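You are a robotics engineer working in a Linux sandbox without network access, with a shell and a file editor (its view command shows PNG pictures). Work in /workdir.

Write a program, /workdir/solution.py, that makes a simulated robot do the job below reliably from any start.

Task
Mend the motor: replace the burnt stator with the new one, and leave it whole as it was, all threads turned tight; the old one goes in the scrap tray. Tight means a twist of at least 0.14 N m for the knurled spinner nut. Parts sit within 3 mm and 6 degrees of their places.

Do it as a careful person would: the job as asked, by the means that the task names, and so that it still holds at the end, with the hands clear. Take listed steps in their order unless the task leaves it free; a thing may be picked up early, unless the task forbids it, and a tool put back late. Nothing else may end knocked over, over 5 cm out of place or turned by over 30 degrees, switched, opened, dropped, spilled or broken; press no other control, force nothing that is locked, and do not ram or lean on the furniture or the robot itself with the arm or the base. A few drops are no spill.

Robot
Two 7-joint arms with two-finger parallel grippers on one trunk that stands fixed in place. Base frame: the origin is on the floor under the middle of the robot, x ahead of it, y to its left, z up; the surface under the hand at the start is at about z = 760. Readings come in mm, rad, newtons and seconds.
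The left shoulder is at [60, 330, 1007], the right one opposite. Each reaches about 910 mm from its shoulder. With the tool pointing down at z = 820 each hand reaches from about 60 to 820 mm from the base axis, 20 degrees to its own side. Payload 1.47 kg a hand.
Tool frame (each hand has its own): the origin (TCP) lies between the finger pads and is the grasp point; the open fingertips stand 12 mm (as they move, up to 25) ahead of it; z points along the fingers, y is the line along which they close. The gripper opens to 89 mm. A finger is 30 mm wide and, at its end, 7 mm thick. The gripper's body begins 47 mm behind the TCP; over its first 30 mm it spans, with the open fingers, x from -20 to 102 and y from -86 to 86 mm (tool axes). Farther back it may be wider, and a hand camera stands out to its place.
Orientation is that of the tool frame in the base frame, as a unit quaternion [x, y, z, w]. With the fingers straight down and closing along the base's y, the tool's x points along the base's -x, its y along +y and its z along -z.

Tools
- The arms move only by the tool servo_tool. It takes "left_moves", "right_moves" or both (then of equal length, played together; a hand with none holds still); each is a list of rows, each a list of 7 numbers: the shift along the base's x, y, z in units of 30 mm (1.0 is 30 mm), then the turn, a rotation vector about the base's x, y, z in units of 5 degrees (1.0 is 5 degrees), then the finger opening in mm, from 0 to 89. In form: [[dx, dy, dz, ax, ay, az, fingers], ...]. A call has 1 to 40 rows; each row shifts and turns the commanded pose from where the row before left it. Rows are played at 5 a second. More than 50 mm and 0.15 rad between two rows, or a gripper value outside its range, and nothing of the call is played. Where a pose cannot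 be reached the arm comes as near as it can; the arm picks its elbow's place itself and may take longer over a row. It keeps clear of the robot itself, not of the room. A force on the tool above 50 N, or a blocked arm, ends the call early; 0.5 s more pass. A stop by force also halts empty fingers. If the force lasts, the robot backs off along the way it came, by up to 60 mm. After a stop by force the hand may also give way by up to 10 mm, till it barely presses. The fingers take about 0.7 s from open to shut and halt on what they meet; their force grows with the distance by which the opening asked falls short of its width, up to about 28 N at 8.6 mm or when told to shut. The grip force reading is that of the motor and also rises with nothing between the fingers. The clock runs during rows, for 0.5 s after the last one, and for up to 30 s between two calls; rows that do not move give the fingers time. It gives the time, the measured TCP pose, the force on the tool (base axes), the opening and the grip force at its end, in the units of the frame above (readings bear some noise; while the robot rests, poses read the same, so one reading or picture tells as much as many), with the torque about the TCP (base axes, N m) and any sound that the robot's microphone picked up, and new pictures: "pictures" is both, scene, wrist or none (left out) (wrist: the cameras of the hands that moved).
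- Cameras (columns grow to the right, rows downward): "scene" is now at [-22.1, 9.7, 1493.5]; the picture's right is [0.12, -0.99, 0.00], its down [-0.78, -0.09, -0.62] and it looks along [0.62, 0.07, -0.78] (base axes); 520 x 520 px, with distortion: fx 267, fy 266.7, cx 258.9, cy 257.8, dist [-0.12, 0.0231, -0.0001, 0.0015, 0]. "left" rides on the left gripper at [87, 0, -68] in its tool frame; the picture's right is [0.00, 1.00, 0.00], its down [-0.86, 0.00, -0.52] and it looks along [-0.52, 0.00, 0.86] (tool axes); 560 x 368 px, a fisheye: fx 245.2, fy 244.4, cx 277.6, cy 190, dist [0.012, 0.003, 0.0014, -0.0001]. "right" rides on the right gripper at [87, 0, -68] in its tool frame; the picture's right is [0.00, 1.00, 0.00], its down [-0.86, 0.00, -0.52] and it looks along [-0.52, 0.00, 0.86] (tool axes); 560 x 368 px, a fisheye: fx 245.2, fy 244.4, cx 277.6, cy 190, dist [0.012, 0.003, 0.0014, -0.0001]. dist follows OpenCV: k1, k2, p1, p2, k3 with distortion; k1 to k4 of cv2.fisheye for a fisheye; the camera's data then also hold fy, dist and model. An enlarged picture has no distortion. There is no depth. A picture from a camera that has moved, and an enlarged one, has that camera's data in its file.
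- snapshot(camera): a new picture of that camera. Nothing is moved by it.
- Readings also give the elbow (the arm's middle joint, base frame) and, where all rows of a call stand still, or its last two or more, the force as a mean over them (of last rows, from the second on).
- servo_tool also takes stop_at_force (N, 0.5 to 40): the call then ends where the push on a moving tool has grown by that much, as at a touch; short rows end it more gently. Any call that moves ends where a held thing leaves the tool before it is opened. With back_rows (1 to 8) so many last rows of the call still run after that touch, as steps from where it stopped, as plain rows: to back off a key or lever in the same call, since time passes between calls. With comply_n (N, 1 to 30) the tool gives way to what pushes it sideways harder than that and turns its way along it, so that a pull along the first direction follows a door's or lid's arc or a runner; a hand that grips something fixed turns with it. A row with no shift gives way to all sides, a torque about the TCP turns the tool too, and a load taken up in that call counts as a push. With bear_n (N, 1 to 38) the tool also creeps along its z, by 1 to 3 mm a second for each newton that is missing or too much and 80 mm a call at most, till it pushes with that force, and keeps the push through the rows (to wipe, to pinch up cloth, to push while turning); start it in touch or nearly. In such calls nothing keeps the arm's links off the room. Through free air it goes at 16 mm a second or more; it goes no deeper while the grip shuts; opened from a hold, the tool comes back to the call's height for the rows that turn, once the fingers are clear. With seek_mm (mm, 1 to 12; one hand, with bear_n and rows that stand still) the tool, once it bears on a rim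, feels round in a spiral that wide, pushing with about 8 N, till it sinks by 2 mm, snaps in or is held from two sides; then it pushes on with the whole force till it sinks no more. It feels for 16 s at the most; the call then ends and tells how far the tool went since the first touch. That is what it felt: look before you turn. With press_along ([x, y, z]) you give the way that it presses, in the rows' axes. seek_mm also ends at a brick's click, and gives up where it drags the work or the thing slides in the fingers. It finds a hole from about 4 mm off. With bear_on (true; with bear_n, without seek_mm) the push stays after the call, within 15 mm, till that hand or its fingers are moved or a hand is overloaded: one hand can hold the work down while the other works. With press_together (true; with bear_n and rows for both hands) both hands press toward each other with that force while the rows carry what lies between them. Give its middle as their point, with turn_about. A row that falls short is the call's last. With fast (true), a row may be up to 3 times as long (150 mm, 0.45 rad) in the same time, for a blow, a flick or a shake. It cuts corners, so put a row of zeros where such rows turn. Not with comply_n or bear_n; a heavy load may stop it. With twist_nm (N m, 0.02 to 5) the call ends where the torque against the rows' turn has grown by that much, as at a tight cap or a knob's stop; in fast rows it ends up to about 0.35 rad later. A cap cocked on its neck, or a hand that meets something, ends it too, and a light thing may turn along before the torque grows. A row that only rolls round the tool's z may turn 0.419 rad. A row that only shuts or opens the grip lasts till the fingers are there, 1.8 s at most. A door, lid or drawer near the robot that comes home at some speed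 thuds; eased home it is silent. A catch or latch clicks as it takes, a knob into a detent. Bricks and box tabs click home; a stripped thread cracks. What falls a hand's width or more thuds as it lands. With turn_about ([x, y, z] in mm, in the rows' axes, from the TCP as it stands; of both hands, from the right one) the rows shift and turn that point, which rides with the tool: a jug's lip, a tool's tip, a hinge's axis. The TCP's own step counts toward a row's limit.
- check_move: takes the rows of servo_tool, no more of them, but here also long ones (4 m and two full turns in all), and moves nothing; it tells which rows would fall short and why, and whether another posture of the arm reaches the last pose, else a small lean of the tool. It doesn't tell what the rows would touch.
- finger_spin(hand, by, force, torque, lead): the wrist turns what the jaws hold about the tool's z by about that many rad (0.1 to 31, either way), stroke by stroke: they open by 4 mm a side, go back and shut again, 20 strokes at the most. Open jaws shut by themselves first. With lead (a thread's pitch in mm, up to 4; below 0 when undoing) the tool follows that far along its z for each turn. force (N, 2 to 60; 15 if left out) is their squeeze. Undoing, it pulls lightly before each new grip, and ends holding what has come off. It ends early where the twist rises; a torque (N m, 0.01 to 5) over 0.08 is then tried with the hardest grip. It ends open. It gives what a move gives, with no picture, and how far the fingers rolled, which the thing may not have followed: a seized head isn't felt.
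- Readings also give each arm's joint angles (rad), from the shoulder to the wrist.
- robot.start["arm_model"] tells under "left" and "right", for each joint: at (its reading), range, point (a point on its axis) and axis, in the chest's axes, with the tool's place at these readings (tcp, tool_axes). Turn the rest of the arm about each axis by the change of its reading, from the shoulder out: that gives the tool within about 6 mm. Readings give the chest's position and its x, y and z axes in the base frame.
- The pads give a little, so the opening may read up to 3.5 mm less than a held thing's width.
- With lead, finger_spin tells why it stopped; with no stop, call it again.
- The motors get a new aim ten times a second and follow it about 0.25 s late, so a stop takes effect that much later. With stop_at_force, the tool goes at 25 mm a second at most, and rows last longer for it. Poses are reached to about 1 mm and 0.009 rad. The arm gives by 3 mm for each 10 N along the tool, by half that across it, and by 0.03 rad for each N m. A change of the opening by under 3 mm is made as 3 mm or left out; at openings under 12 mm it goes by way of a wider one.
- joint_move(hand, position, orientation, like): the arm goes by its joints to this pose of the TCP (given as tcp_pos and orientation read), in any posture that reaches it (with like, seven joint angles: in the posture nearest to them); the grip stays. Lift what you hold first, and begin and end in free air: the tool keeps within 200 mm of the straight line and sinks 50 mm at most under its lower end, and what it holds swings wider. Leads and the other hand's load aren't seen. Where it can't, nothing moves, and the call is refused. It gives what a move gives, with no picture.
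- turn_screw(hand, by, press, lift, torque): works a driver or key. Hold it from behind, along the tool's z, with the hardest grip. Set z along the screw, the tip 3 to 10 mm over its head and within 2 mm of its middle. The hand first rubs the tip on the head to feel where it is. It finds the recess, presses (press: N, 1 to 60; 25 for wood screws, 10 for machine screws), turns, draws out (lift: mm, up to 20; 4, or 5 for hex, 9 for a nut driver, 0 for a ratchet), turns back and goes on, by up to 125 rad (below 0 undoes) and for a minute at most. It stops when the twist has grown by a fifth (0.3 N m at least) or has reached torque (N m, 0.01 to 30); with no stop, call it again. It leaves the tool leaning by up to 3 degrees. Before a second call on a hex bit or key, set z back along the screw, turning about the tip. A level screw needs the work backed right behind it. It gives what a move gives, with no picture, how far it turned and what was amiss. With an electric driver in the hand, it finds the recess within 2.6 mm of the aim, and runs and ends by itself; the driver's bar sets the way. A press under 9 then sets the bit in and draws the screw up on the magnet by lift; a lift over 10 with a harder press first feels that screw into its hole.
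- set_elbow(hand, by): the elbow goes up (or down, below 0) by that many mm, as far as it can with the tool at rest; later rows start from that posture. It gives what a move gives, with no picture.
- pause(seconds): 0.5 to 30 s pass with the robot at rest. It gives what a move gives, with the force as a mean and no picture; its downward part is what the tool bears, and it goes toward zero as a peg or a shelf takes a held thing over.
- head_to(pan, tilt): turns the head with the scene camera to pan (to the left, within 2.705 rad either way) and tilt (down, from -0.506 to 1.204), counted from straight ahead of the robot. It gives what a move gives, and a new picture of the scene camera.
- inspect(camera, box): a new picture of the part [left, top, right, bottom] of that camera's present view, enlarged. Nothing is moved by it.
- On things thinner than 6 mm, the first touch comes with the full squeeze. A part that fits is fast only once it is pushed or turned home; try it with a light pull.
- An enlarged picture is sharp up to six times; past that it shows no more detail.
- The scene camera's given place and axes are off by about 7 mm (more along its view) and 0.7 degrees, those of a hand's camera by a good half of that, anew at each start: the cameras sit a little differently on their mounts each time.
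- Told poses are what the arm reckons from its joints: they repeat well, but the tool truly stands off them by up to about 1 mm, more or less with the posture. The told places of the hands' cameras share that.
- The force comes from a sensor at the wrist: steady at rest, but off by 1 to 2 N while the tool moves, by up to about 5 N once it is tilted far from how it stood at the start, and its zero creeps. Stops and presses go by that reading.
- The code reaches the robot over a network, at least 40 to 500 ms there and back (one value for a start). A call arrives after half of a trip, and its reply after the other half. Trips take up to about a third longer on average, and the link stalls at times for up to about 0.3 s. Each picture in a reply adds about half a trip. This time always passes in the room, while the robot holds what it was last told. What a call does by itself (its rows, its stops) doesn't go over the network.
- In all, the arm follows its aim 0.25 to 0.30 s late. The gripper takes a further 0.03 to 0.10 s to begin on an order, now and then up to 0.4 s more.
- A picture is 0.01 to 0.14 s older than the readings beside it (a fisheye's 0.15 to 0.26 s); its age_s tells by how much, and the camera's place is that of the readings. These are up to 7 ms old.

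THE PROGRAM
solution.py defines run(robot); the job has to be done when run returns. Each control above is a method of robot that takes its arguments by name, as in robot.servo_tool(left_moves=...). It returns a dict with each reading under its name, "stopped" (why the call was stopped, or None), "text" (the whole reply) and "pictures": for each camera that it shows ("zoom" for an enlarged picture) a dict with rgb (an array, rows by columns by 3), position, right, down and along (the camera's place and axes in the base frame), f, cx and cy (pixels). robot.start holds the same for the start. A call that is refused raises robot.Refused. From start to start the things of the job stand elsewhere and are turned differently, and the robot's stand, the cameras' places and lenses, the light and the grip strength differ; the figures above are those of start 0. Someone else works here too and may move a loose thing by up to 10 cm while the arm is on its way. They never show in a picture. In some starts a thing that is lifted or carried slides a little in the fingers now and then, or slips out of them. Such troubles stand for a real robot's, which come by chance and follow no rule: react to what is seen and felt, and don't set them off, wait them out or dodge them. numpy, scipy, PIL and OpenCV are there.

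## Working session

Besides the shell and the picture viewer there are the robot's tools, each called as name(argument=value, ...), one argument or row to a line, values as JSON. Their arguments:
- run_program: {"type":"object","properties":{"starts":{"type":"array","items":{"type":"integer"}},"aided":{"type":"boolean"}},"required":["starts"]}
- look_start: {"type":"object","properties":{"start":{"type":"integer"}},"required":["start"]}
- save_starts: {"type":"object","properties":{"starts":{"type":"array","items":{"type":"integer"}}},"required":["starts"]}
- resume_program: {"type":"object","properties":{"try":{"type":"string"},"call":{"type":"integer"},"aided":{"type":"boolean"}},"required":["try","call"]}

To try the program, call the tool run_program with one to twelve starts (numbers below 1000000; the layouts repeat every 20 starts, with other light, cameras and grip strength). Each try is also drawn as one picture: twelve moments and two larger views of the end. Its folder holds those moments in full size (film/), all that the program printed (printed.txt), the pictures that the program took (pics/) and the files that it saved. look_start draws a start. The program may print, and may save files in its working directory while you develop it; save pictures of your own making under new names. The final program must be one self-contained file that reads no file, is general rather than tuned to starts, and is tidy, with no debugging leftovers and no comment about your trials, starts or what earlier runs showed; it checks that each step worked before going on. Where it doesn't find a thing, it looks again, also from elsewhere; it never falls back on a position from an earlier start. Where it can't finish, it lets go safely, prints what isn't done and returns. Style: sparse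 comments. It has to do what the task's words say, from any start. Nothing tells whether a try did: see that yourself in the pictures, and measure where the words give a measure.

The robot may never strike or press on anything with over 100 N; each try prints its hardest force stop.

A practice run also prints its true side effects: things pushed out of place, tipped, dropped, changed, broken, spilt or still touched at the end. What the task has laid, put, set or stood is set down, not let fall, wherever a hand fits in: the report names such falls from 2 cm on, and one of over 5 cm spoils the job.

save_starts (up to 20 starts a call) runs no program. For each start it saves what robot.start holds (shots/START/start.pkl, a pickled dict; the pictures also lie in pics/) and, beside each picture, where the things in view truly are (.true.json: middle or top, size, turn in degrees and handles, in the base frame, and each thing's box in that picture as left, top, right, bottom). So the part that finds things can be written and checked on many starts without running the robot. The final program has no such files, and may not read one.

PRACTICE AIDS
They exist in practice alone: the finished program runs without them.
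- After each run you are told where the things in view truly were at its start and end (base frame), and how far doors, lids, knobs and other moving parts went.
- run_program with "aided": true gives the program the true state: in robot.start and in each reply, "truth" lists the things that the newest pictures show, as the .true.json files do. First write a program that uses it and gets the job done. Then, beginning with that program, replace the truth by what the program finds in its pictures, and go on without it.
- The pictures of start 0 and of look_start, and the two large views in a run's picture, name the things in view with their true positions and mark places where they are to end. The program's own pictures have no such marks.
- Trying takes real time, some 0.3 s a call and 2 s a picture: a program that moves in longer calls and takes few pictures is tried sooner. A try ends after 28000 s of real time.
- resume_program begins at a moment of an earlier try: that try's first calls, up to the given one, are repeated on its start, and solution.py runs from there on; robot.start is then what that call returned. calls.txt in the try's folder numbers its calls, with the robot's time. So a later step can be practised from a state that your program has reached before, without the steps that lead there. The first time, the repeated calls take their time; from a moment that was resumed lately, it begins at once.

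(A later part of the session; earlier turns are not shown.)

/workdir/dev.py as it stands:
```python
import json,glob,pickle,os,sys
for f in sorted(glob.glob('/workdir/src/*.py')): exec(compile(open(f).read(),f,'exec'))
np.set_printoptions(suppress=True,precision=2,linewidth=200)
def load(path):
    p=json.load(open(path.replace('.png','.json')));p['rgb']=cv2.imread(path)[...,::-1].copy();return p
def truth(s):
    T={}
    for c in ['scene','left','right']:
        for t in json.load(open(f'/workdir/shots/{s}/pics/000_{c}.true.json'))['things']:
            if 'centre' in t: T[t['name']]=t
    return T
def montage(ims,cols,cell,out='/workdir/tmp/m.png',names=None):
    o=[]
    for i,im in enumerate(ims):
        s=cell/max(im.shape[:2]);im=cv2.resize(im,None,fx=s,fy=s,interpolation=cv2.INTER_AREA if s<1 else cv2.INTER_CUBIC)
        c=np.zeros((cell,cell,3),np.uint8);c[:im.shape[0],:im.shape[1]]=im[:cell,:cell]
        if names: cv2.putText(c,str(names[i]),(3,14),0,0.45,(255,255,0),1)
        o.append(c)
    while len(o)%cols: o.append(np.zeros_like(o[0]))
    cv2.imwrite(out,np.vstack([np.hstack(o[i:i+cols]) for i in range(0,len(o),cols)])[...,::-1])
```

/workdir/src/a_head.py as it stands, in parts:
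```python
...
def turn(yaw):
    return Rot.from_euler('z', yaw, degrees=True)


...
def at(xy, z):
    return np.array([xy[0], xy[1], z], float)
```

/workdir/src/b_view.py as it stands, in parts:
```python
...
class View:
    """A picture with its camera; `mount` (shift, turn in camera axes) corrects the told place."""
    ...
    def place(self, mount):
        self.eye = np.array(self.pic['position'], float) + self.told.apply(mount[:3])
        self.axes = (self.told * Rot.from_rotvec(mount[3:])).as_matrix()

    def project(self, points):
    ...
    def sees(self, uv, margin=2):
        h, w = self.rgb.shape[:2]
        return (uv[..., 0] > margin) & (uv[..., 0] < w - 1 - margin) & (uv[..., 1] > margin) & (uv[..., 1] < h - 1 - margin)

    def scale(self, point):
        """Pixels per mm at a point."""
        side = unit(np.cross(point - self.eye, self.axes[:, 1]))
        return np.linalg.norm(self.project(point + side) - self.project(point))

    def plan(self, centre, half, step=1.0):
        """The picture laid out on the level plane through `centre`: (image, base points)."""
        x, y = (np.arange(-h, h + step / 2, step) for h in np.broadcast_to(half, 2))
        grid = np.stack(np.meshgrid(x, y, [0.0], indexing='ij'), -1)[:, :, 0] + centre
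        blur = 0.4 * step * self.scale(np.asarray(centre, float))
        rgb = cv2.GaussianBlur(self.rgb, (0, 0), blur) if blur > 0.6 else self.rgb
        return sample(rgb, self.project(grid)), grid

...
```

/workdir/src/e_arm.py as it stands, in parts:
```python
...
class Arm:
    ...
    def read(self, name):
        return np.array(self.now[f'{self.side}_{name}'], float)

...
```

run_program(
  starts=[2,13,7,10],
  aided=true,
)

```text
start 2: the program ran to its end; ended at 31 s after 38 calls; force stops 0; side effects: none; picture: runs/013_start2/film.png
truly, at the start (base frame, mm): new stator middle [562.0, 200.0, 777.0], turned 101.0 degrees; motor bell middle [657.0, 246.0, 831.0], turned -90.0 degrees; long carbon propeller middle [657.0, 246.0, 849.0], turned -90.0 degrees; red drive washer middle [657.0, 246.0, 859.0], turned -90.0 degrees; knurled spinner nut middle [657.0, 246.0, 877.0], turned -90.0 degrees; scrap tray top [677.0, -16.0, 773.0], turned -90.0 degrees; thrust stand middle [657.0, 246.0, 821.0], turned -90.0 degrees; teal kit board middle [657.0, 246.0, 764.0], turned -90.0 degrees
truly, at the end (base frame, mm): new stator middle [562.0, 200.0, 777.0], turned 101.0 degrees; motor bell middle [657.0, 246.0, 831.0], turned -90.0 degrees; long carbon propeller middle [657.0, 246.0, 849.0], turned -90.0 degrees; red drive washer middle [657.0, 246.0, 859.0], turned -90.0 degrees; knurled spinner nut middle [657.0, 246.0, 877.0], turned -90.0 degrees; burnt stator middle [657.0, 246.0, 828.0], turned -90.0 degrees; scrap tray top [677.0, -16.0, 773.0], turned -90.0 degrees; thrust stand middle [657.0, 246.0, 821.0], turned -90.0 degrees; teal kit board middle [657.0, 246.0, 764.0], turned -90.0 degrees; motor leaflet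 middle [875.0, 246.0, 875.0], turned -90.0 degrees; scrap tray middle [677.0, -16.0, 781.0], turned -90.0 degrees; lid middle [834.0, -5.0, 866.0], turned -90.0 degrees; yaw stick middle [895.0, 474.0, 810.0], turned to -0.0 degrees (shut 0.0, open 25.0)
truly, parts that move: yaw stick turns from 0 (shut) to 25 (open) degrees: -0 at the start, -0 to -0 on the way, -0 at the end
 t 2.1 [531.4, 302.9, 1026.8] err [-1.  1.  1.] ypr [44.7 -0.3  0.2] F [-0.5, -0.2, 0.2] M [0.04, -0.06, -0.01] w 60.1 j7 175 
 t 4.8 [531.4, 302.6, 1027.1] err [-1.  1.  1.] ypr [44.6  0.1  0.1] F [-0.3, -0.6, 0.0] M [0.08, -0.04, 0.0] w 60.1 j7 175 
 t 7.0 [531.4, 302.6, 1027.1] err [-1.  1.  1.] ypr [44.6  0.1  0.1] F [-0.4, -0.2, 0.1] M [0.04, -0.05, 0.0] w 60.1 j7 175 
 t 9.4 [531.4, 302.6, 1027.1] err [-1.  1.  1.] ypr [44.6  0.1  0.1] F [-0.4, -0.3, 0.3] M [0.06, -0.06, 0.0] w 60.1 j7 175 
touch t 16.6 [537.5, 296.9, 1009.4] err [-1.  1.  1.] ypr [43.   1.4  0.8] F [-0.1, 0.6, -0.2] M [-0.09, -0.01, 0.0] w 0.0 j7 175 
grip t 20.8 [539.9, 294.9, 1004.8] err [-1.  1.  1.] ypr [42.4  1.4  0.8] F [-0.5, -0.1, -0.1] M [0.01, -0.07, 0.0] w 0.0 j7 175 
[-0.38, 0.0, -0.22]
grip t 27.2 [539.4, 294.8, 1005.8] err [-1.   0.9  1. ] ypr [-47.8  -0.7   1.6] F [-0.4, 0.0, -0.5] M [0.01, -0.07, 0.0] w 0.0 j7 85 
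[-0.25, -0.12, -0.33]

start 13: the program ran to its end; ended at 37 s after 37 calls; force stops 0; side effects: none; picture: runs/013_start13/film.png
truly, at the start (base frame, mm): new stator middle [705.0, -85.0, 777.0], turned 10.0 degrees; motor bell middle [657.0, 46.0, 831.0], turned -90.0 degrees; long carbon propeller middle [657.0, 46.0, 849.0], turned -90.0 degrees; red drive washer middle [657.0, 46.0, 859.0], turned -90.0 degrees; knurled spinner nut middle [657.0, 46.0, 877.0], turned -90.0 degrees; scrap tray top [677.0, -216.0, 773.0], turned -90.0 degrees; thrust stand middle [657.0, 46.0, 821.0], turned -90.0 degrees; teal kit board middle [657.0, 46.0, 764.0], turned -90.0 degrees
truly, at the end (base frame, mm): new stator middle [705.0, -85.0, 777.0], turned 10.0 degrees; motor bell middle [657.0, 46.0, 831.0], turned -90.0 degrees; long carbon propeller middle [657.0, 46.0, 849.0], turned -90.0 degrees; red drive washer middle [657.0, 46.0, 859.0], turned -90.0 degrees; knurled spinner nut middle [657.0, 46.0, 877.0], turned -90.0 degrees; burnt stator middle [657.0, 46.0, 828.0], turned -90.0 degrees; scrap tray top [677.0, -216.0, 773.0], turned -90.0 degrees; thrust stand middle [657.0, 46.0, 821.0], turned -90.0 degrees; teal kit board middle [657.0, 46.0, 764.0], turned -90.0 degrees; motor leaflet middle [875.0, 46.0, 875.0], turned -90.0 degrees; scrap tray middle [677.0, -216.0, 781.0], turned -90.0 degrees; lid middle [834.0, -205.0, 866.0], turned -90.0 degrees; remote's PHOTO button middle [850.0, 271.0, 793.0], slid to -0.0 (shut 0.0, open 2.0); propeller tub middle [834.0, -205.0, 814.0], turned -90.0 degrees; remote's COMPASS button middle [847.0, 299.0, 793.0], slid to -0.0 (shut 0.0, open 2.0); yaw stick middle [895.0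, 274.0, 810.0], turned to -0.0 degrees (shut 0.0, open 25.0)
truly, parts that move: yaw stick turns from 0 (shut) to 25 (open) degrees: -0 at the start, -0 to -0 on the way, -0 at the end; throttle stick turns from 0 (shut) to 25 (open) degrees: -0 at the start, -0 to -0 on the way, -0 at the end; remote's PHOTO button slides from 0 (shut) to 2 (open) mm: -0 at the start, -0 to -0 on the way, -0 at the end; remote's COMPASS button slides from 0 (shut) to 2 (open) mm: -0 at the start, -0 to -0 on the way, -0 at the end; remote's LEVEL button slides from 0 (shut) to 2 (open) mm: -0 at the start, -0 to -0 on the way, -0 at the end
 t 2.9 [662.2, 53.0, 999.3] err [ 0.2 -1.  -0.7] ypr [89.9  0.2 -0.1] F [-0.2, 0.1, 0.1] M [-0.03, -0.04, 0.0] w 60.0 j7 -75 
 t 7.2 [662.0, 54.2, 939.8] err [ 0.   0.2 -0.2] ypr [179.8  -0.1  -0.1] F [0.0, 0.1, -0.3] M [0.0, -0.01, 0.0] w 60.0 j7 9 
 t 10.5 [662.7, 53.7, 929.7] err [ 0.7 -0.3 -0.3] ypr [-90.2  -0.    0.2] F [0.0, -0.1, 0.1] M [0.01, 0.0, 0.01] w 60.0 j7 95 
 t 13.5 [661.5, 53.8, 999.1] err [-0.5 -0.2 -0.9] ypr [-90.2  -0.    0.2] F [0.1, 0.0, -0.5] M [-0.01, 0.01, 0.0] w 60.0 j7 99 
touch t 20.6 [657.7, 45.3, 915.0] err [0. 0. 0.] ypr [-90.2   0.1   0.1] F [-0.1, 0.0, 0.6] M [0.02, 0.0, 0.01] w 0.0 j7 95 stopped in row 8 (left hand): 
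grip t 26.3 [656.7, 46.9, 890.4] err [-0.3  0.8  0.4] ypr [-89.7   0.   -0. ] F [-0.1, 0.2, 0.4] M [-0.01, 0.0, 0.01] w 24.0 j7 94 
[-0.17, 0.14, 0.33]
grip t 32.7 [656.8, 45.8, 890.9] err [-0.2 -0.3  0.9] ypr [-179.9    0.1   -0.1] F [-0.2, -2.5, 0.2] M [-0.04, 0.0, -0.01] w 24.0 j7 8 
[-0.06, -2.56, 0.17]

start 7: the program ran to its end; ended at 40 s after 37 calls; force stops 0; side effects: none; picture: runs/013_start7/film.png
truly, at the start (base frame, mm): new stator middle [489.0, 11.0, 777.0], turned -56.0 degrees; motor bell middle [507.0, 146.0, 831.0], turned -90.0 degrees; long carbon propeller middle [507.0, 146.0, 849.0], turned -90.0 degrees; red drive washer middle [507.0, 146.0, 859.0], turned -90.0 degrees; knurled spinner nut middle [507.0, 146.0, 877.0], turned -90.0 degrees; burnt stator middle [507.0, 146.0, 828.0], turned -90.0 degrees; scrap tray top [527.0, -116.0, 773.0], turned -90.0 degrees; thrust stand middle [507.0, 146.0, 821.0], turned -90.0 degrees; teal kit board middle [507.0, 146.0, 764.0], turned -90.0 degrees; scrap tray middle [527.0, -116.0, 781.0], turned -90.0 degrees; lid middle [684.0, -105.0, 866.0], turned -90.0 degrees; motor leaflet middle [725.0, 146.0, 875.0], turned -90.0 degrees; propeller tub middle [684.0, -105.0, 814.0], turned -90.0 degrees
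truly, at the end (base frame, mm): new stator middle [489.0, 11.0, 777.0], turned -56.0 degrees; motor bell middle [507.0, 146.0, 831.0], turned -90.0 degrees; long carbon propeller middle [507.0, 146.0, 849.0], turned -90.0 degrees; red drive washer middle [507.0, 146.0, 859.0], turned -90.0 degrees; knurled spinner nut middle [507.0, 146.0, 877.0], turned -90.0 degrees; burnt stator middle [507.0, 146.0, 828.0], turned -90.0 degrees; scrap tray top [527.0, -116.0, 773.0], turned -90.0 degrees; thrust stand middle [507.0, 146.0, 821.0], turned -90.0 degrees; teal kit board middle [507.0, 146.0, 764.0], turned -90.0 degrees; motor leaflet middle [725.0, 146.0, 875.0], turned -90.0 degrees; scrap tray middle [527.0, -116.0, 781.0], turned -90.0 degrees; lid middle [684.0, -105.0, 866.0], turned -90.0 degrees; remote's PHOTO button middle [700.0, 371.0, 793.0], slid to -0.0 (shut 0.0, open 2.0); propeller tub middle [684.0, -105.0, 814.0], turned -90.0 degrees; remote's COMPASS button middle [697.0, 399.0, 793.0], slid to -0.0 (shut 0.0, open 2.0); yaw stick middle [745.0, 374.0, 810.0], turned to -0.0 degrees (shut 0.0, open 25.0)
truly, parts that move: yaw stick turns from 0 (shut) to 25 (open) degrees: -0 at the start, -0 to -0 on the way, -0 at the end; throttle stick turns from 0 (shut) to 25 (open) degrees: -0 at the start, -0 to -0 on the way, -0 at the end; remote's PHOTO button slides from 0 (shut) to 2 (open) mm: -0 at the start, -0 to -0 on the way, -0 at the end; remote's COMPASS button slides from 0 (shut) to 2 (open) mm: -0 at the start, -0 to -0 on the way, -0 at the end; remote's LEVEL button slides from 0 (shut) to 2 (open) mm: -0 at the start, -0 to -0 on the way, -0 at the end
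 t 3.0 [512.1, 154.5, 1000.9] err [0.1 0.5 0.9] ypr [90.3  0.   0.2] F [0.0, 0.2, 0.1] M [-0.03, 0.0, 0.0] w 60.2 j7 -70 
 t 8.3 [512.5, 154.6, 941.0] err [0.5 0.6 1. ] ypr [-180.     0.2   -0. ] F [0.3, 0.0, 0.1] M [0.01, 0.03, 0.0] w 60.2 j7 18 
 t 12.2 [512.3, 155.3, 930.6] err [0.3 1.  0.6] ypr [-89.8  -0.   -0.2] F [-0.1, -0.1, -0.5] M [0.02, -0.02, 0.01] w 60.2 j7 106 
 t 15.7 [511.7, 154.5, 1000.1] err [-0.3  0.5  0.1] ypr [-89.8  -0.2  -0.3] F [-0.1, -0.4, -0.5] M [0.05, -0.01, 0.01] w 60.2 j7 110 
touch t 23.5 [507.3, 146.3, 915.4] err [0. 0. 0.] ypr [-90.    0.1   0.1] F [-0.3, -0.3, 0.2] M [0.03, -0.02, 0.01] w 0.0 j7 107 stopped in row 7 (left hand): 
grip t 28.4 [507.1, 145.9, 889.8] err [ 0.1 -0.1 -0.2] ypr [-90.   -0.1  -0.1] F [0.9, -0.2, -0.2] M [0.01, 0.0, 0.01] w 24.0 j7 105 
[0.93, -0.26, -0.22]
grip t 35.5 [506.9, 145.6, 890.4] err [-0.1 -0.4  0.4] ypr [179.9  -0.1  -0.1] F [0.4, -2.3, -0.1] M [-0.05, 0.02, 0.0] w 24.0 j7 18 
[0.37, -2.14, -0.23]

start 10: the program ran to its end; ended at 54 s after 38 calls; force stops 0; side effects: none; picture: runs/013_start10/film.png
truly, at the start (base frame, mm): new stator middle [364.0, 63.0, 777.0], turned 99.0 degrees; motor bell middle [457.0, 196.0, 831.0], turned -90.0 degrees; long carbon propeller middle [457.0, 196.0, 849.0], turned -90.0 degrees; red drive washer middle [457.0, 196.0, 859.0], turned -90.0 degrees; knurled spinner nut middle [457.0, 196.0, 877.0], turned -90.0 degrees; burnt stator middle [457.0, 196.0, 828.0], turned -90.0 degrees; scrap tray top [457.0, 37.0, 773.0], turned -11.0 degrees; lid middle [634.0, -55.0, 866.0], turned -90.0 degrees; scrap tray middle [457.0, 37.0, 781.0], turned -11.0 degrees; propeller tub middle [634.0, -55.0, 814.0], turned -90.0 degrees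; thrust stand middle [457.0, 196.0, 821.0], turned -90.0 degrees; remote's PHOTO button middle [650.0, 421.0, 793.0], slid to -0.0 (shut 0.0, open 2.0); remote's COMPASS button middle [647.0, 449.0, 793.0], slid to -0.0 (shut 0.0, open 2.0); teal kit board middle [457.0, 196.0, 764.0], turned -90.0 degrees; remote's LEVEL button middle [643.0, 477.0, 793.0], slid to -0.0 (shut 0.0, open 2.0); remote's MOTORS button middle [640.0, 505.0, 793.0], slid to -0.0 (shut 0.0, open 2.0)
truly, at the end (base frame, mm): new stator middle [364.0, 63.0, 777.0], turned 99.0 degrees; motor bell middle [457.0, 196.0, 831.0], turned -90.0 degrees; long carbon propeller middle [457.0, 196.0, 849.0], turned -90.0 degrees; red drive washer middle [457.0, 196.0, 859.0], turned -90.0 degrees; knurled spinner nut middle [457.0, 196.0, 877.0], turned -90.0 degrees; burnt stator middle [457.0, 196.0, 828.0], turned -90.0 degrees; scrap tray top [457.0, 37.0, 773.0], turned -11.0 degrees; lid middle [634.0, -55.0, 866.0], turned -90.0 degrees; thrust stand middle [457.0, 196.0, 821.0], turned -90.0 degrees; teal kit board middle [457.0, 196.0, 764.0], turned -90.0 degrees; scrap tray middle [457.0, 37.0, 781.0], turned -11.0 degrees; propeller tub middle [634.0, -55.0, 814.0], turned -90.0 degrees; motor leaflet middle [675.0, 196.0, 875.0], turned -90.0 degrees; remote's PHOTO button middle [650.0, 421.0, 793.0], slid to -0.0 (shut 0.0, open 2.0); remote's COMPASS button middle [647.0, 449.0, 793.0], slid to -0.0 (shut 0.0, open 2.0); remote's LEVEL button middle [643.0, 477.0, 793.0], slid to -0.0 (shut 0.0, open 2.0)
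truly, parts that move: remote's PHOTO button slides from 0 (shut) to 2 (open) mm: -0 at the start, -0 to -0 on the way, -0 at the end; remote's COMPASS button slides from 0 (shut) to 2 (open) mm: -0 at the start, -0 to -0 on the way, -0 at the end; remote's LEVEL button slides from 0 (shut) to 2 (open) mm: -0 at the start, -0 to -0 on the way, -0 at the end; remote's MOTORS button slides from 0 (shut) to 2 (open) mm: -0 at the start, -0 to -0 on the way, -0 at the end; yaw stick turns from 0 (shut) to 25 (open) degrees: -0 at the start, -0 to -0 on the way, -0 at the end
 t 3.0 [449.2, 273.9, 1026.0] err [-1.  1.  1.] ypr [54.8  0.3 -0. ] F [0.0, 0.0, 0.0] M [0.01, 0.0, 0.0] w 60.0 j7 175 
 t 9.4 [449.2, 274.0, 1026.0] err [-1.  1.  1.] ypr [54.8  0.3 -0. ] F [0.1, 0.1, 0.0] M [0.0, 0.01, 0.0] w 60.0 j7 175 
 t 13.0 [449.2, 274.0, 1026.0] err [-1.  1.  1.] ypr [54.8  0.3 -0. ] F [0.1, 0.0, 0.0] M [0.02, 0.01, 0.0] w 60.0 j7 175 
 t 16.8 [449.2, 273.1, 1024.7] err [-1.  1.  1.] ypr [54.8  0.2  0.2] F [0.1, 0.0, -0.1] M [0.01, 0.01, 0.0] w 60.0 j7 175 
touch t 34.4 [449.2, 273.1, 1024.8] err [-1.  1.  1.] ypr [54.8  0.3 -0. ] F [0.0, 0.0, 0.0] M [0.0, 0.0, 0.0] w 0.0 j7 175 
grip t 40.0 [449.2, 273.1, 1024.8] err [-1.  1.  1.] ypr [54.8  0.3 -0. ] F [0.0, 0.0, 0.0] M [0.0, 0.0, 0.0] w 0.0 j7 175 
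[0.08, 0.0, 0.02]
grip t 48.1 [449.2, 273.5, 1025.1] err [-1.   0.9  0.9] ypr [-35.2  -0.1  -0.1] F [0.1, 0.1, -0.1] M [0.0, 0.01, 0.0] w 0.0 j7 90 
[0.09, -0.02, -0.12]
```

```bash
cd /workdir; ls -d runs/* | tail -4; for d in $(ls -d runs/* | tail -4); do stat -c '%y' $d/solution.py $d/printed.txt | cut -c12-19 | tr '\n' ' '; tail -1 $d/calls.txt; done; ls $d/pics | grep png | tr '\n' ' '; head -12 $d/calls.txt | tr '\n' ';'
```

```text
runs/013_start10
runs/013_start13
runs/013_start2
runs/013_start7
04:40:10 04:40:58 38 53.5 s servo_tool
04:40:09 04:40:58 37 36.7 s servo_tool
04:40:11 04:40:45 38 31.2 s servo_tool
04:40:11 04:41:01 37 40.1 s servo_tool
000_left.png 000_right.png 000_scene.png 002_left.png 003_left.png 004_left.png 007_left.png 008_zoom.png 011_left.png 012_zoom.png 016_left.png 017_zoom.png 020_left.png 022_zoom.png 025_zoom.png 034_zoom.png 041_zoom.png 1 3.0 s servo_tool;2 3.2 s snapshot;3 3.6 s snapshot;4 4.0 s snapshot;5 5.5 s pause;6 5.7 s snapshot;7 6.1 s inspect;8 8.3 s servo_tool;9 9.5 s pause;10 9.8 s snapshot;11 10.2 s inspect;12 12.2 s servo_tool;
```

```bash
cd /workdir; cat > src/c_stand.py <<'E'
E
cat > tmp/cal2.py <<'E'
exec(open('/workdir/dev.py').read())
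print([ (s,int(np.degrees(st['left_joint angles'][6])),int(np.degrees(st['right_joint angles'][6])),int(st['left_elbow'][2])) for s in range(20) for st in [pickle.load(open(f'shots/{s}/start.pkl','rb'))]])
S=np.array([(1,1),(1,-1),(-1,1),(-1,-1)])
def screws(v,centre,yaw,reach,hx=40,hy=57):
    im,grid=v.plan(centre,reach+80)
    g=im.min(2).astype(np.float32)
    blob=cv2.GaussianBlur(g,(0,0),1.5)-cv2.morphologyEx(g,cv2.MORPH_OPEN,cv2.getStructuringElement(cv2.MORPH_ELLIPSE,(11,11)))
    spread=cv2.GaussianBlur(cv2.dilate(np.clip(blob,0,50),np.ones((5,5),np.uint8)),(0,0),1.5)
    best=(-1,)
    for a in yaw+np.arange(-6,7,2):
        for z in (0.94,0.97,1,1.03,1.06):
            d=np.round(turn(a).apply(np.c_[S*[hx,hy]*z,np.zeros(4)])[:,:2]).astype(int)
            m=sum(spread[80+i:81+i+2*reach,80+j:81+j+2*reach] for i,j in d);k=np.unravel_index(m.argmax(),m.shape)
            if m[k]>best[0]: best=(m[k],d+k+80)
    out=[]
    for k,(i,j) in enumerate(best[1]):
        im,g=v.plan(grid[i,j],9,.25)
        if not v.sees(v.project(g)).all(): continue
        w=cv2.GaussianBlur(im.mean(2),(0,0),1.5);bg=np.median(w);top=w[20:-20,20:-20].max()
        n,l,st,ce=cv2.connectedComponentsWithStats((w>(bg+top)/2).astype(np.uint8))
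        for i in range(1,n):
            if 22<st[i,4]/16<50 and st[i,4]/(st[i,2]*st[i,3])>0.68 and top-bg>20 and abs(st[i,2]-st[i,3])<6: out.append((k,v.project(g[l==i].mean(0))))
    return out
for s,c in ((13,(657,46)),(7,(507,146))):
    fs=sorted(glob.glob(f'runs/013_start{s}/pics/*.png'))[3:14]
    V=[View(load(f)) for f in fs];O=[screws(v,at(c,780),0,25) for v in V]
    print(s,[len(o) for o in O])
    for v,o in list(zip(V,O))[:4]: print('  settle',np.mean([u for k,u in o],0),v.eye,v.pic['age_s'])
    for name,idx in (('full',[3,5,7,9]),('zoom',[4,6,8,10]),('zoom3',[4,6,8])):
        def res(x):
            o=[]
            for i in idx:
                v=V[i];v.place(x[:6])
                for k,u in O[i]:
                    P=at(x[6:8],780)+turn(x[10]).apply([x[8]*S[k,0],x[9]*S[k,1],0]);o+=list((v.project(P)-u)/v.scale(P))
            return o+list(x[:3]/5*.2)+list(x[3:6]/.008*.2)
        r=least_squares(res,[0,0,0,0,0,0,*c,40,57,0],loss='soft_l1',f_scale=.3);print(name,r.x[:3],np.degrees(r.x[3:6]),r.x[6:],'rms',np.std(r.fun[:-6]).round(2))
E
python3 tmp/cal2.py
```

```text
[(0, -154, -144, 1279), (1, -153, -140, 1285), (2, 150, -141, 1255), (3, -152, -144, 1275), (4, 149, -143, 1273), (5, -147, -138, 1236), (6, -141, -138, 1298), (7, -143, -141, 1260), (8, -136, -141, 1266), (9, -133, -140, 1253), (10, 155, -142, 1286), (11, 155, -146, 1285), (12, 147, -139, 1240), (13, -147, -137, 1303), (14, -146, -138, 1298), (15, -138, -140, 1282), (16, -153, -141, 1273), (17, -130, -140, 1196), (18, -130, -141, 1243), (19, -150, -141, 1254)]
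13 [4, 4, 4, 4, 4, 2, 2, 4, 3, 4, 4]
  settle [278.63 122.91] [ 661.8  -32.5 1066.8] 0.173
  settle [279.11 122.87] [ 661.8  -32.2 1066.9] 0.156
  settle [279.08 122.86] [ 661.6  -32.3 1067.1] 0.176
  settle [279.11 122.81] [ 661.6  -32.2 1067.1] 0.16
full [ 2.24 -1.26 -1.16] [0.05 0.25 0.1 ] [656.05  46.25  39.31  56.36  -0.25] rms 0.11
zoom [ 2.23 -1.09 -0.82] [0.2  0.14 0.05] [656.13  46.21  39.23  56.32  -0.21] rms 0.06
zoom3 [ 2.55 -1.38 -0.64] [0.15 0.08 0.01] [656.18  46.24  39.19  56.3   -0.18] rms 0.05
7 [4, 4, 4, 4, 4, 2, 2, 4, 4, 4, 4]
  settle [281.48 117.66] [ 511.3   67.9 1068. ] 0.229
  settle [281.52 118.21] [ 511.4   68.2 1067.8] 0.239
  settle [281.41 118.14] [ 511.3   68.2 1067.7] 0.226
  settle [281.45 118.09] [ 511.3   68.2 1067.8] 0.239
full [ 0.21 -2.78  9.68] [-0.27  0.03  0.03] [506.72 145.74  38.99  55.96   0.42] rms 0.08
zoom [ 0.53 -2.67  9.45] [-0.15 -0.14 -0.08] [506.77 145.69  39.    56.03   0.48] rms 0.07
zoom3 [ 0.5  -2.44  9.27] [-0.11 -0.13 -0.08] [506.76 145.64  39.03  56.06   0.51] rms 0.07
```

```bash
cd /workdir && ls && cat src/*.py dbg.py e.py dev.py && ls runs shots tmp
```

```text
base.py
cal0.py
dbg.py
dev.py
e.py
geo.py
mont.py
pics
runs
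shots
solution.py
src
start0
tmp
"""Replaces the burnt stator of the motor on the thrust stand. Lengths in mm, angles in degrees."""
import cv2
import numpy as np
from scipy.optimize import least_squares
from scipy.spatial.transform import Rotation as Rot

UP = np.array([0.0, 0.0, 1.0])


class Trouble(Exception):
    """The job cannot go on."""


def unit(v):
    return v / (np.linalg.norm(v, axis=-1, keepdims=True) + 1e-12)


def wrap(angle, period=360.0):
    return (angle + period / 2) % period - period / 2


def turn(yaw):
    return Rot.from_euler('z', yaw, degrees=True)


def heading(v):
    return np.degrees(np.arctan2(v[1], v[0]))


def at(xy, z):
    return np.array([xy[0], xy[1], z], float)


# ---------------------------------------------------------------- pictures

class View:
    """A picture with its camera; `mount` (shift, turn in camera axes) corrects the told place."""

    def __init__(self, pic, mount=None):
        self.pic, self.rgb = pic, np.ascontiguousarray(pic['rgb'])
        self.f = np.array([pic['f'], pic.get('fy', pic['f'])], float)
        self.c = np.array([pic['cx'], pic['cy']], float)
        self.model, self.dist = pic.get('model'), np.array(pic.get('dist', []), float)
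        self.told = Rot.from_matrix(np.array([pic['right'], pic['down'], pic['along']], float).T)
        self.tensors = {}
        self.place(np.zeros(6) if mount is None else mount)

    def place(self, mount):
        self.eye = np.array(self.pic['position'], float) + self.told.apply(mount[:3])
        self.axes = (self.told * Rot.from_rotvec(mount[3:])).as_matrix()

    def project(self, points):
        q = (np.asarray(points, float) - self.eye) @ self.axes
        k = self.dist
        if self.model == 'fisheye':
            r = np.hypot(q[..., 0], q[..., 1]) + 1e-9
            t = np.arctan2(r, q[..., 2])
            m = q[..., :2] * (t * np.polyval([*k[3::-1], 1], t * t) / r)[..., None]
        else:
            m = q[..., :2] / np.maximum(q[..., 2:], 1e-3)
            if len(k):
                u, v = m[..., 0], m[..., 1]
                r2 = np.minimum(u * u + v * v, 3.0)
                g = np.polyval([k[4], k[1], k[0], 1], r2)
                m = np.stack([u * g + 2 * k[2] * u * v + k[3] * (r2 + 2 * u * u),
                              v * g + 2 * k[3] * u * v + k[2] * (r2 + 2 * v * v)], -1)
        return m * self.f + self.c

    def sees(self, uv, margin=2):
        h, w = self.rgb.shape[:2]
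        return (uv[..., 0] > margin) & (uv[..., 0] < w - 1 - margin) & (uv[..., 1] > margin) & (uv[..., 1] < h - 1 - margin)

    def scale(self, point):
        """Pixels per mm at a point."""
        side = unit(np.cross(point - self.eye, self.axes[:, 1]))
        return np.linalg.norm(self.project(point + side) - self.project(point))

    def plan(self, centre, half, step=1.0):
        """The picture laid out on the level plane through `centre`: (image, base points)."""
        x, y = (np.arange(-h, h + step / 2, step) for h in np.broadcast_to(half, 2))
        grid = np.stack(np.meshgrid(x, y, [0.0], indexing='ij'), -1)[:, :, 0] + centre
        blur = 0.4 * step * self.scale(np.asarray(centre, float))
        rgb = cv2.GaussianBlur(self.rgb, (0, 0), blur) if blur > 0.6 else self.rgb
        return sample(rgb, self.project(grid)), grid

    def edge(self, uv, normal, blur):
        """How strong an edge with that normal is at these pixels, in units of the picture's grain."""
        blur = round(max(blur, 0.8), 1)
        if blur not in self.tensors:
            image = cv2.GaussianBlur(np.sqrt(self.rgb.astype(np.float32) + 6), (0, 0), blur)
            gx, gy = cv2.Sobel(image, cv2.CV_32F, 1, 0), cv2.Sobel(image, cv2.CV_32F, 0, 1)
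            tensor = np.stack([(gx * gx).sum(2), (gx * gy).sum(2), (gy * gy).sum(2)], -1) * blur ** 2
            grain = np.percentile((tensor[..., 0] + tensor[..., 2])[::3, ::3], 35)
            self.tensors[blur] = tensor / (grain + 0.15)
        xx, xy, yy = np.moveaxis(sample(self.tensors[blur], uv), -1, 0)
        a, b = normal[..., 0], normal[..., 1]
        across = np.maximum(xx * a * a + 2 * xy * a * b + yy * b * b, 0)
        return np.maximum(np.sqrt(across) - np.sqrt(np.maximum(xx + yy - across, 0)), 0)


def sample(image, uv):
    flat = np.clip(uv, -9, 9999).astype(np.float32).reshape(-1, 2)
    rows = np.resize(flat, (len(flat) // 1024 + 1, 1024, 2))
    out = cv2.remap(image, rows[..., 0], rows[..., 1], cv2.INTER_LINEAR)
    return out.reshape(rows.shape[0] * 1024, -1)[:len(flat)].reshape(uv.shape[:-1] + image.shape[2:])


# ---------------------------------------------------------------- arms

def pointing_down(yaw):
    """Tool pointing down with its camera toward heading `yaw` + 180."""
    return turn(yaw) * Rot.from_quat([0, 1, 0, 0])


def tip_reach(opening):
    """How far the fingertips stand ahead of the TCP."""
    return np.sqrt(55.0 ** 2 - (opening / 2 - 9.0) ** 2) - 30.04


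class Arm:
    def __init__(self, robot, side):
        self.robot, self.side, self.now = robot, side, robot.start
        self.p, self.R, self.opening = self.pos, self.rot, min(self.width, 89.0)
        self.mount, self.rested = np.zeros(6), True
        camera = View(robot.start['pictures'][side])
        self.lens = camera.pic
        self.eye, self.axes = self.rot.inv().apply(camera.eye - self.pos), self.rot.inv() * camera.told

    def read(self, name):
        return np.array(self.now[f'{self.side}_{name}'], float)

    pos = property(lambda self: self.read('tcp_pos'))
    rot = property(lambda self: Rot.from_quat(self.read('orientation')))
    force = property(lambda self: self.read('ft_force'))
    width = property(lambda self: float(self.read('width')))
    wrist = property(lambda self: np.degrees(self.read('joint angles')[6]) * (1 if self.side == 'left' else -1))
    yaw = property(lambda self: heading(self.R.apply([-1, 0, 0])))
    stopped = property(lambda self: self.now['stopped'])

    def play(self, rows, **options):
        """Rows are (shift in mm, turn in degrees, opening). Returns why they were stopped, if they were."""
        rows = np.array(rows, float)
        for part in np.split(rows, range(40, len(rows), 40)):
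            moves = part / [30, 30, 30, 5, 5, 5, 1]
            self.now = self.robot.servo_tool(**{self.side + '_moves': moves.tolist()}, **options)
            self.opening, self.rested = part[-1, 6], False
            if self.stopped:
                self.p, self.R = self.pos, self.rot
                return self.stopped
            self.p = self.p + part[:, :3].sum(0)
            for row in part:
                self.R = Rot.from_rotvec(row[3:6], degrees=True) * self.R
            if np.linalg.norm(self.force) < 1.5:
                self.p = self.pos + np.clip(self.p - self.pos, -1.0, 1.0)
        return None

    def leg(self, shift=(0, 0, 0), spin=(0, 0, 0), opening=None, step=45.0):
        shift, spin = np.array(shift, float), np.array(spin, float)
        n = int(max(1, np.ceil(np.linalg.norm(shift) / step), np.ceil(np.linalg.norm(spin) / 8.4)))
        return [[*shift / n, *spin / n, self.opening if opening is None else opening]] * n

    def roll(self, angle, opening=None, step=23.5):
        """Rows that turn the tool about its own axis, anticlockwise as seen from behind it."""
        n = int(max(1, np.ceil(abs(angle) / step)))
        return [[0, 0, 0, *self.R.apply([0, 0, -angle / n]), self.opening if opening is None else opening]] * n

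    def go(self, *points, rot=None, opening=None, step=45.0, **options):
        """Through the points, taking up the orientation on the way to the first."""
        rows, p = [], self.p
        spin = np.zeros(3) if rot is None else (rot * self.R.inv()).as_rotvec(degrees=True)
        for q in points:
            rows += self.leg(np.array(q, float) - p, spin, opening, step)
            p, spin = np.array(q, float), np.zeros(3)
        return self.play(rows, **options)

    def grip(self, opening):
        self.play(self.leg(opening=opening))

    def rest(self):
        if not self.rested:
            self.now, self.rested = self.robot.pause(seconds=0.5), True

    def look(self, point=None, radius=None):
        """The hand's picture, or the enlarged part of it within `radius` of a point."""
        self.rest()
        if point is None:
            return View(self.robot.snapshot(camera=self.side)['pictures'][self.side], self.mount)
        right, down, along = (self.rot * self.axes).as_matrix().T
        whole = View(dict(self.lens, position=self.pos + self.rot.apply(self.eye), right=right, down=down, along=along), self.mount)
        size = np.array(whole.rgb.shape[1::-1]) - 1
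        half = np.clip(radius * whole.scale(point), 45, 130)
        middle = np.clip(whole.project(point), half, size - half)
        box = [int(round(v)) for v in (*(middle - half), *(middle + half))]
        return View(self.robot.inspect(camera=self.side, box=box)['pictures']['zoom'], self.mount)


def things(r): return {t['name']:t for t in r['truth'] if 'centre' in t}
def show(s,tag=''):
    r=s.now;d=s.side;np.set_printoptions(suppress=True)
    print(tag,'t',r['t'],r[d+'_tcp_pos'],'err',np.round(s.pos-s.p,1),'ypr',np.round((s.rot*pointing_down(0).inv()).as_euler('zyx',degrees=True),1),'F',r[d+'_ft_force'],'M',r[d+'_moment'],'w',r[d+'_width'],'j7',round(s.wrist),(r["stopped"] or "")[:30])
def run(robot):
    L=Arm(robot,'left');T=things(robot.start);c=np.array(T['long carbon propeller']['centre'])[:2]
    L.go(at(c+[5,8],1000),rot=pointing_down(90),opening=60);show(L)
    for i in range(3): robot.snapshot(camera='left')
    L.look()
    L.look(at(c,800),90)
    for yaw,z in ((180,940),(270,930),(270,1000)):
        L.play(L.roll(wrap(yaw-L.yaw))+L.leg(at(c+[5,8],z)-L.p));show(L)
        L.look();L.look(at(c,810),80)
    L.go(at(c,930),opening=0);L.look(at(c,860),40)
    L.go(at(c,905),step=3,stop_at_force=3);show(L,'touch')
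    L.go(at(c,920),rot=pointing_down(270),opening=36);L.go(at(c,890))
    for k in range(2):
        L.grip(0);L.play(L.leg()*3);show(L,'grip');print(L.now['left_mean force'])
        L.look(at(c,870),30)
        L.grip(36);L.play(L.roll(-90))
import json,glob,pickle,os,sys
for f in sorted(glob.glob('/workdir/src/*.py')): exec(compile(open(f).read(),f,'exec'))
np.set_printoptions(suppress=True,precision=2,linewidth=200)
def load(path):
    p=json.load(open(path.replace('.png','.json')));p['rgb']=cv2.imread(path)[...,::-1].copy();return p
def truth(s):
    T={}
    for c in ['scene','left','right']:
        for t in json.load(open(f'/workdir/shots/{s}/pics/000_{c}.true.json'))['things']:
            if 'centre' in t: T[t['name']]=t
    return T
def montage(ims,cols,cell,out='/workdir/tmp/m.png',names=None):
    o=[]
    for i,im in enumerate(ims):
        s=cell/max(im.shape[:2]);im=cv2.resize(im,None,fx=s,fy=s,interpolation=cv2.INTER_AREA if s<1 else cv2.INTER_CUBIC)
        c=np.zeros((cell,cell,3),np.uint8);c[:im.shape[0],:im.shape[1]]=im[:cell,:cell]
        if names: cv2.putText(c,str(names[i]),(3,14),0,0.45,(255,255,0),1)
        o.append(c)
    while len(o)%cols: o.append(np.zeros_like(o[0]))
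    cv2.imwrite(out,np.vstack([np.hstack(o[i:i+cols]) for i in range(0,len(o),cols)])[...,::-1])
runs:
002_start1
003_start0
004_start0
005_start0
006_start0
007_start0
008_start0
009_start0
010_start0
011_start0
012_start0
013_start10
013_start13
013_start2
013_start7

shots:
0
1
10
11
12
13
14
15
16
17
18
19
2
3
4
5
6
7
8
9

tmp:
cal0.npy
cal1.py
cal2.py
m.png
o0.png
o1.png
ov.py
ov0.png
ov1.png
ov2.png
ov3.png
ov4.png
ov5.png
```

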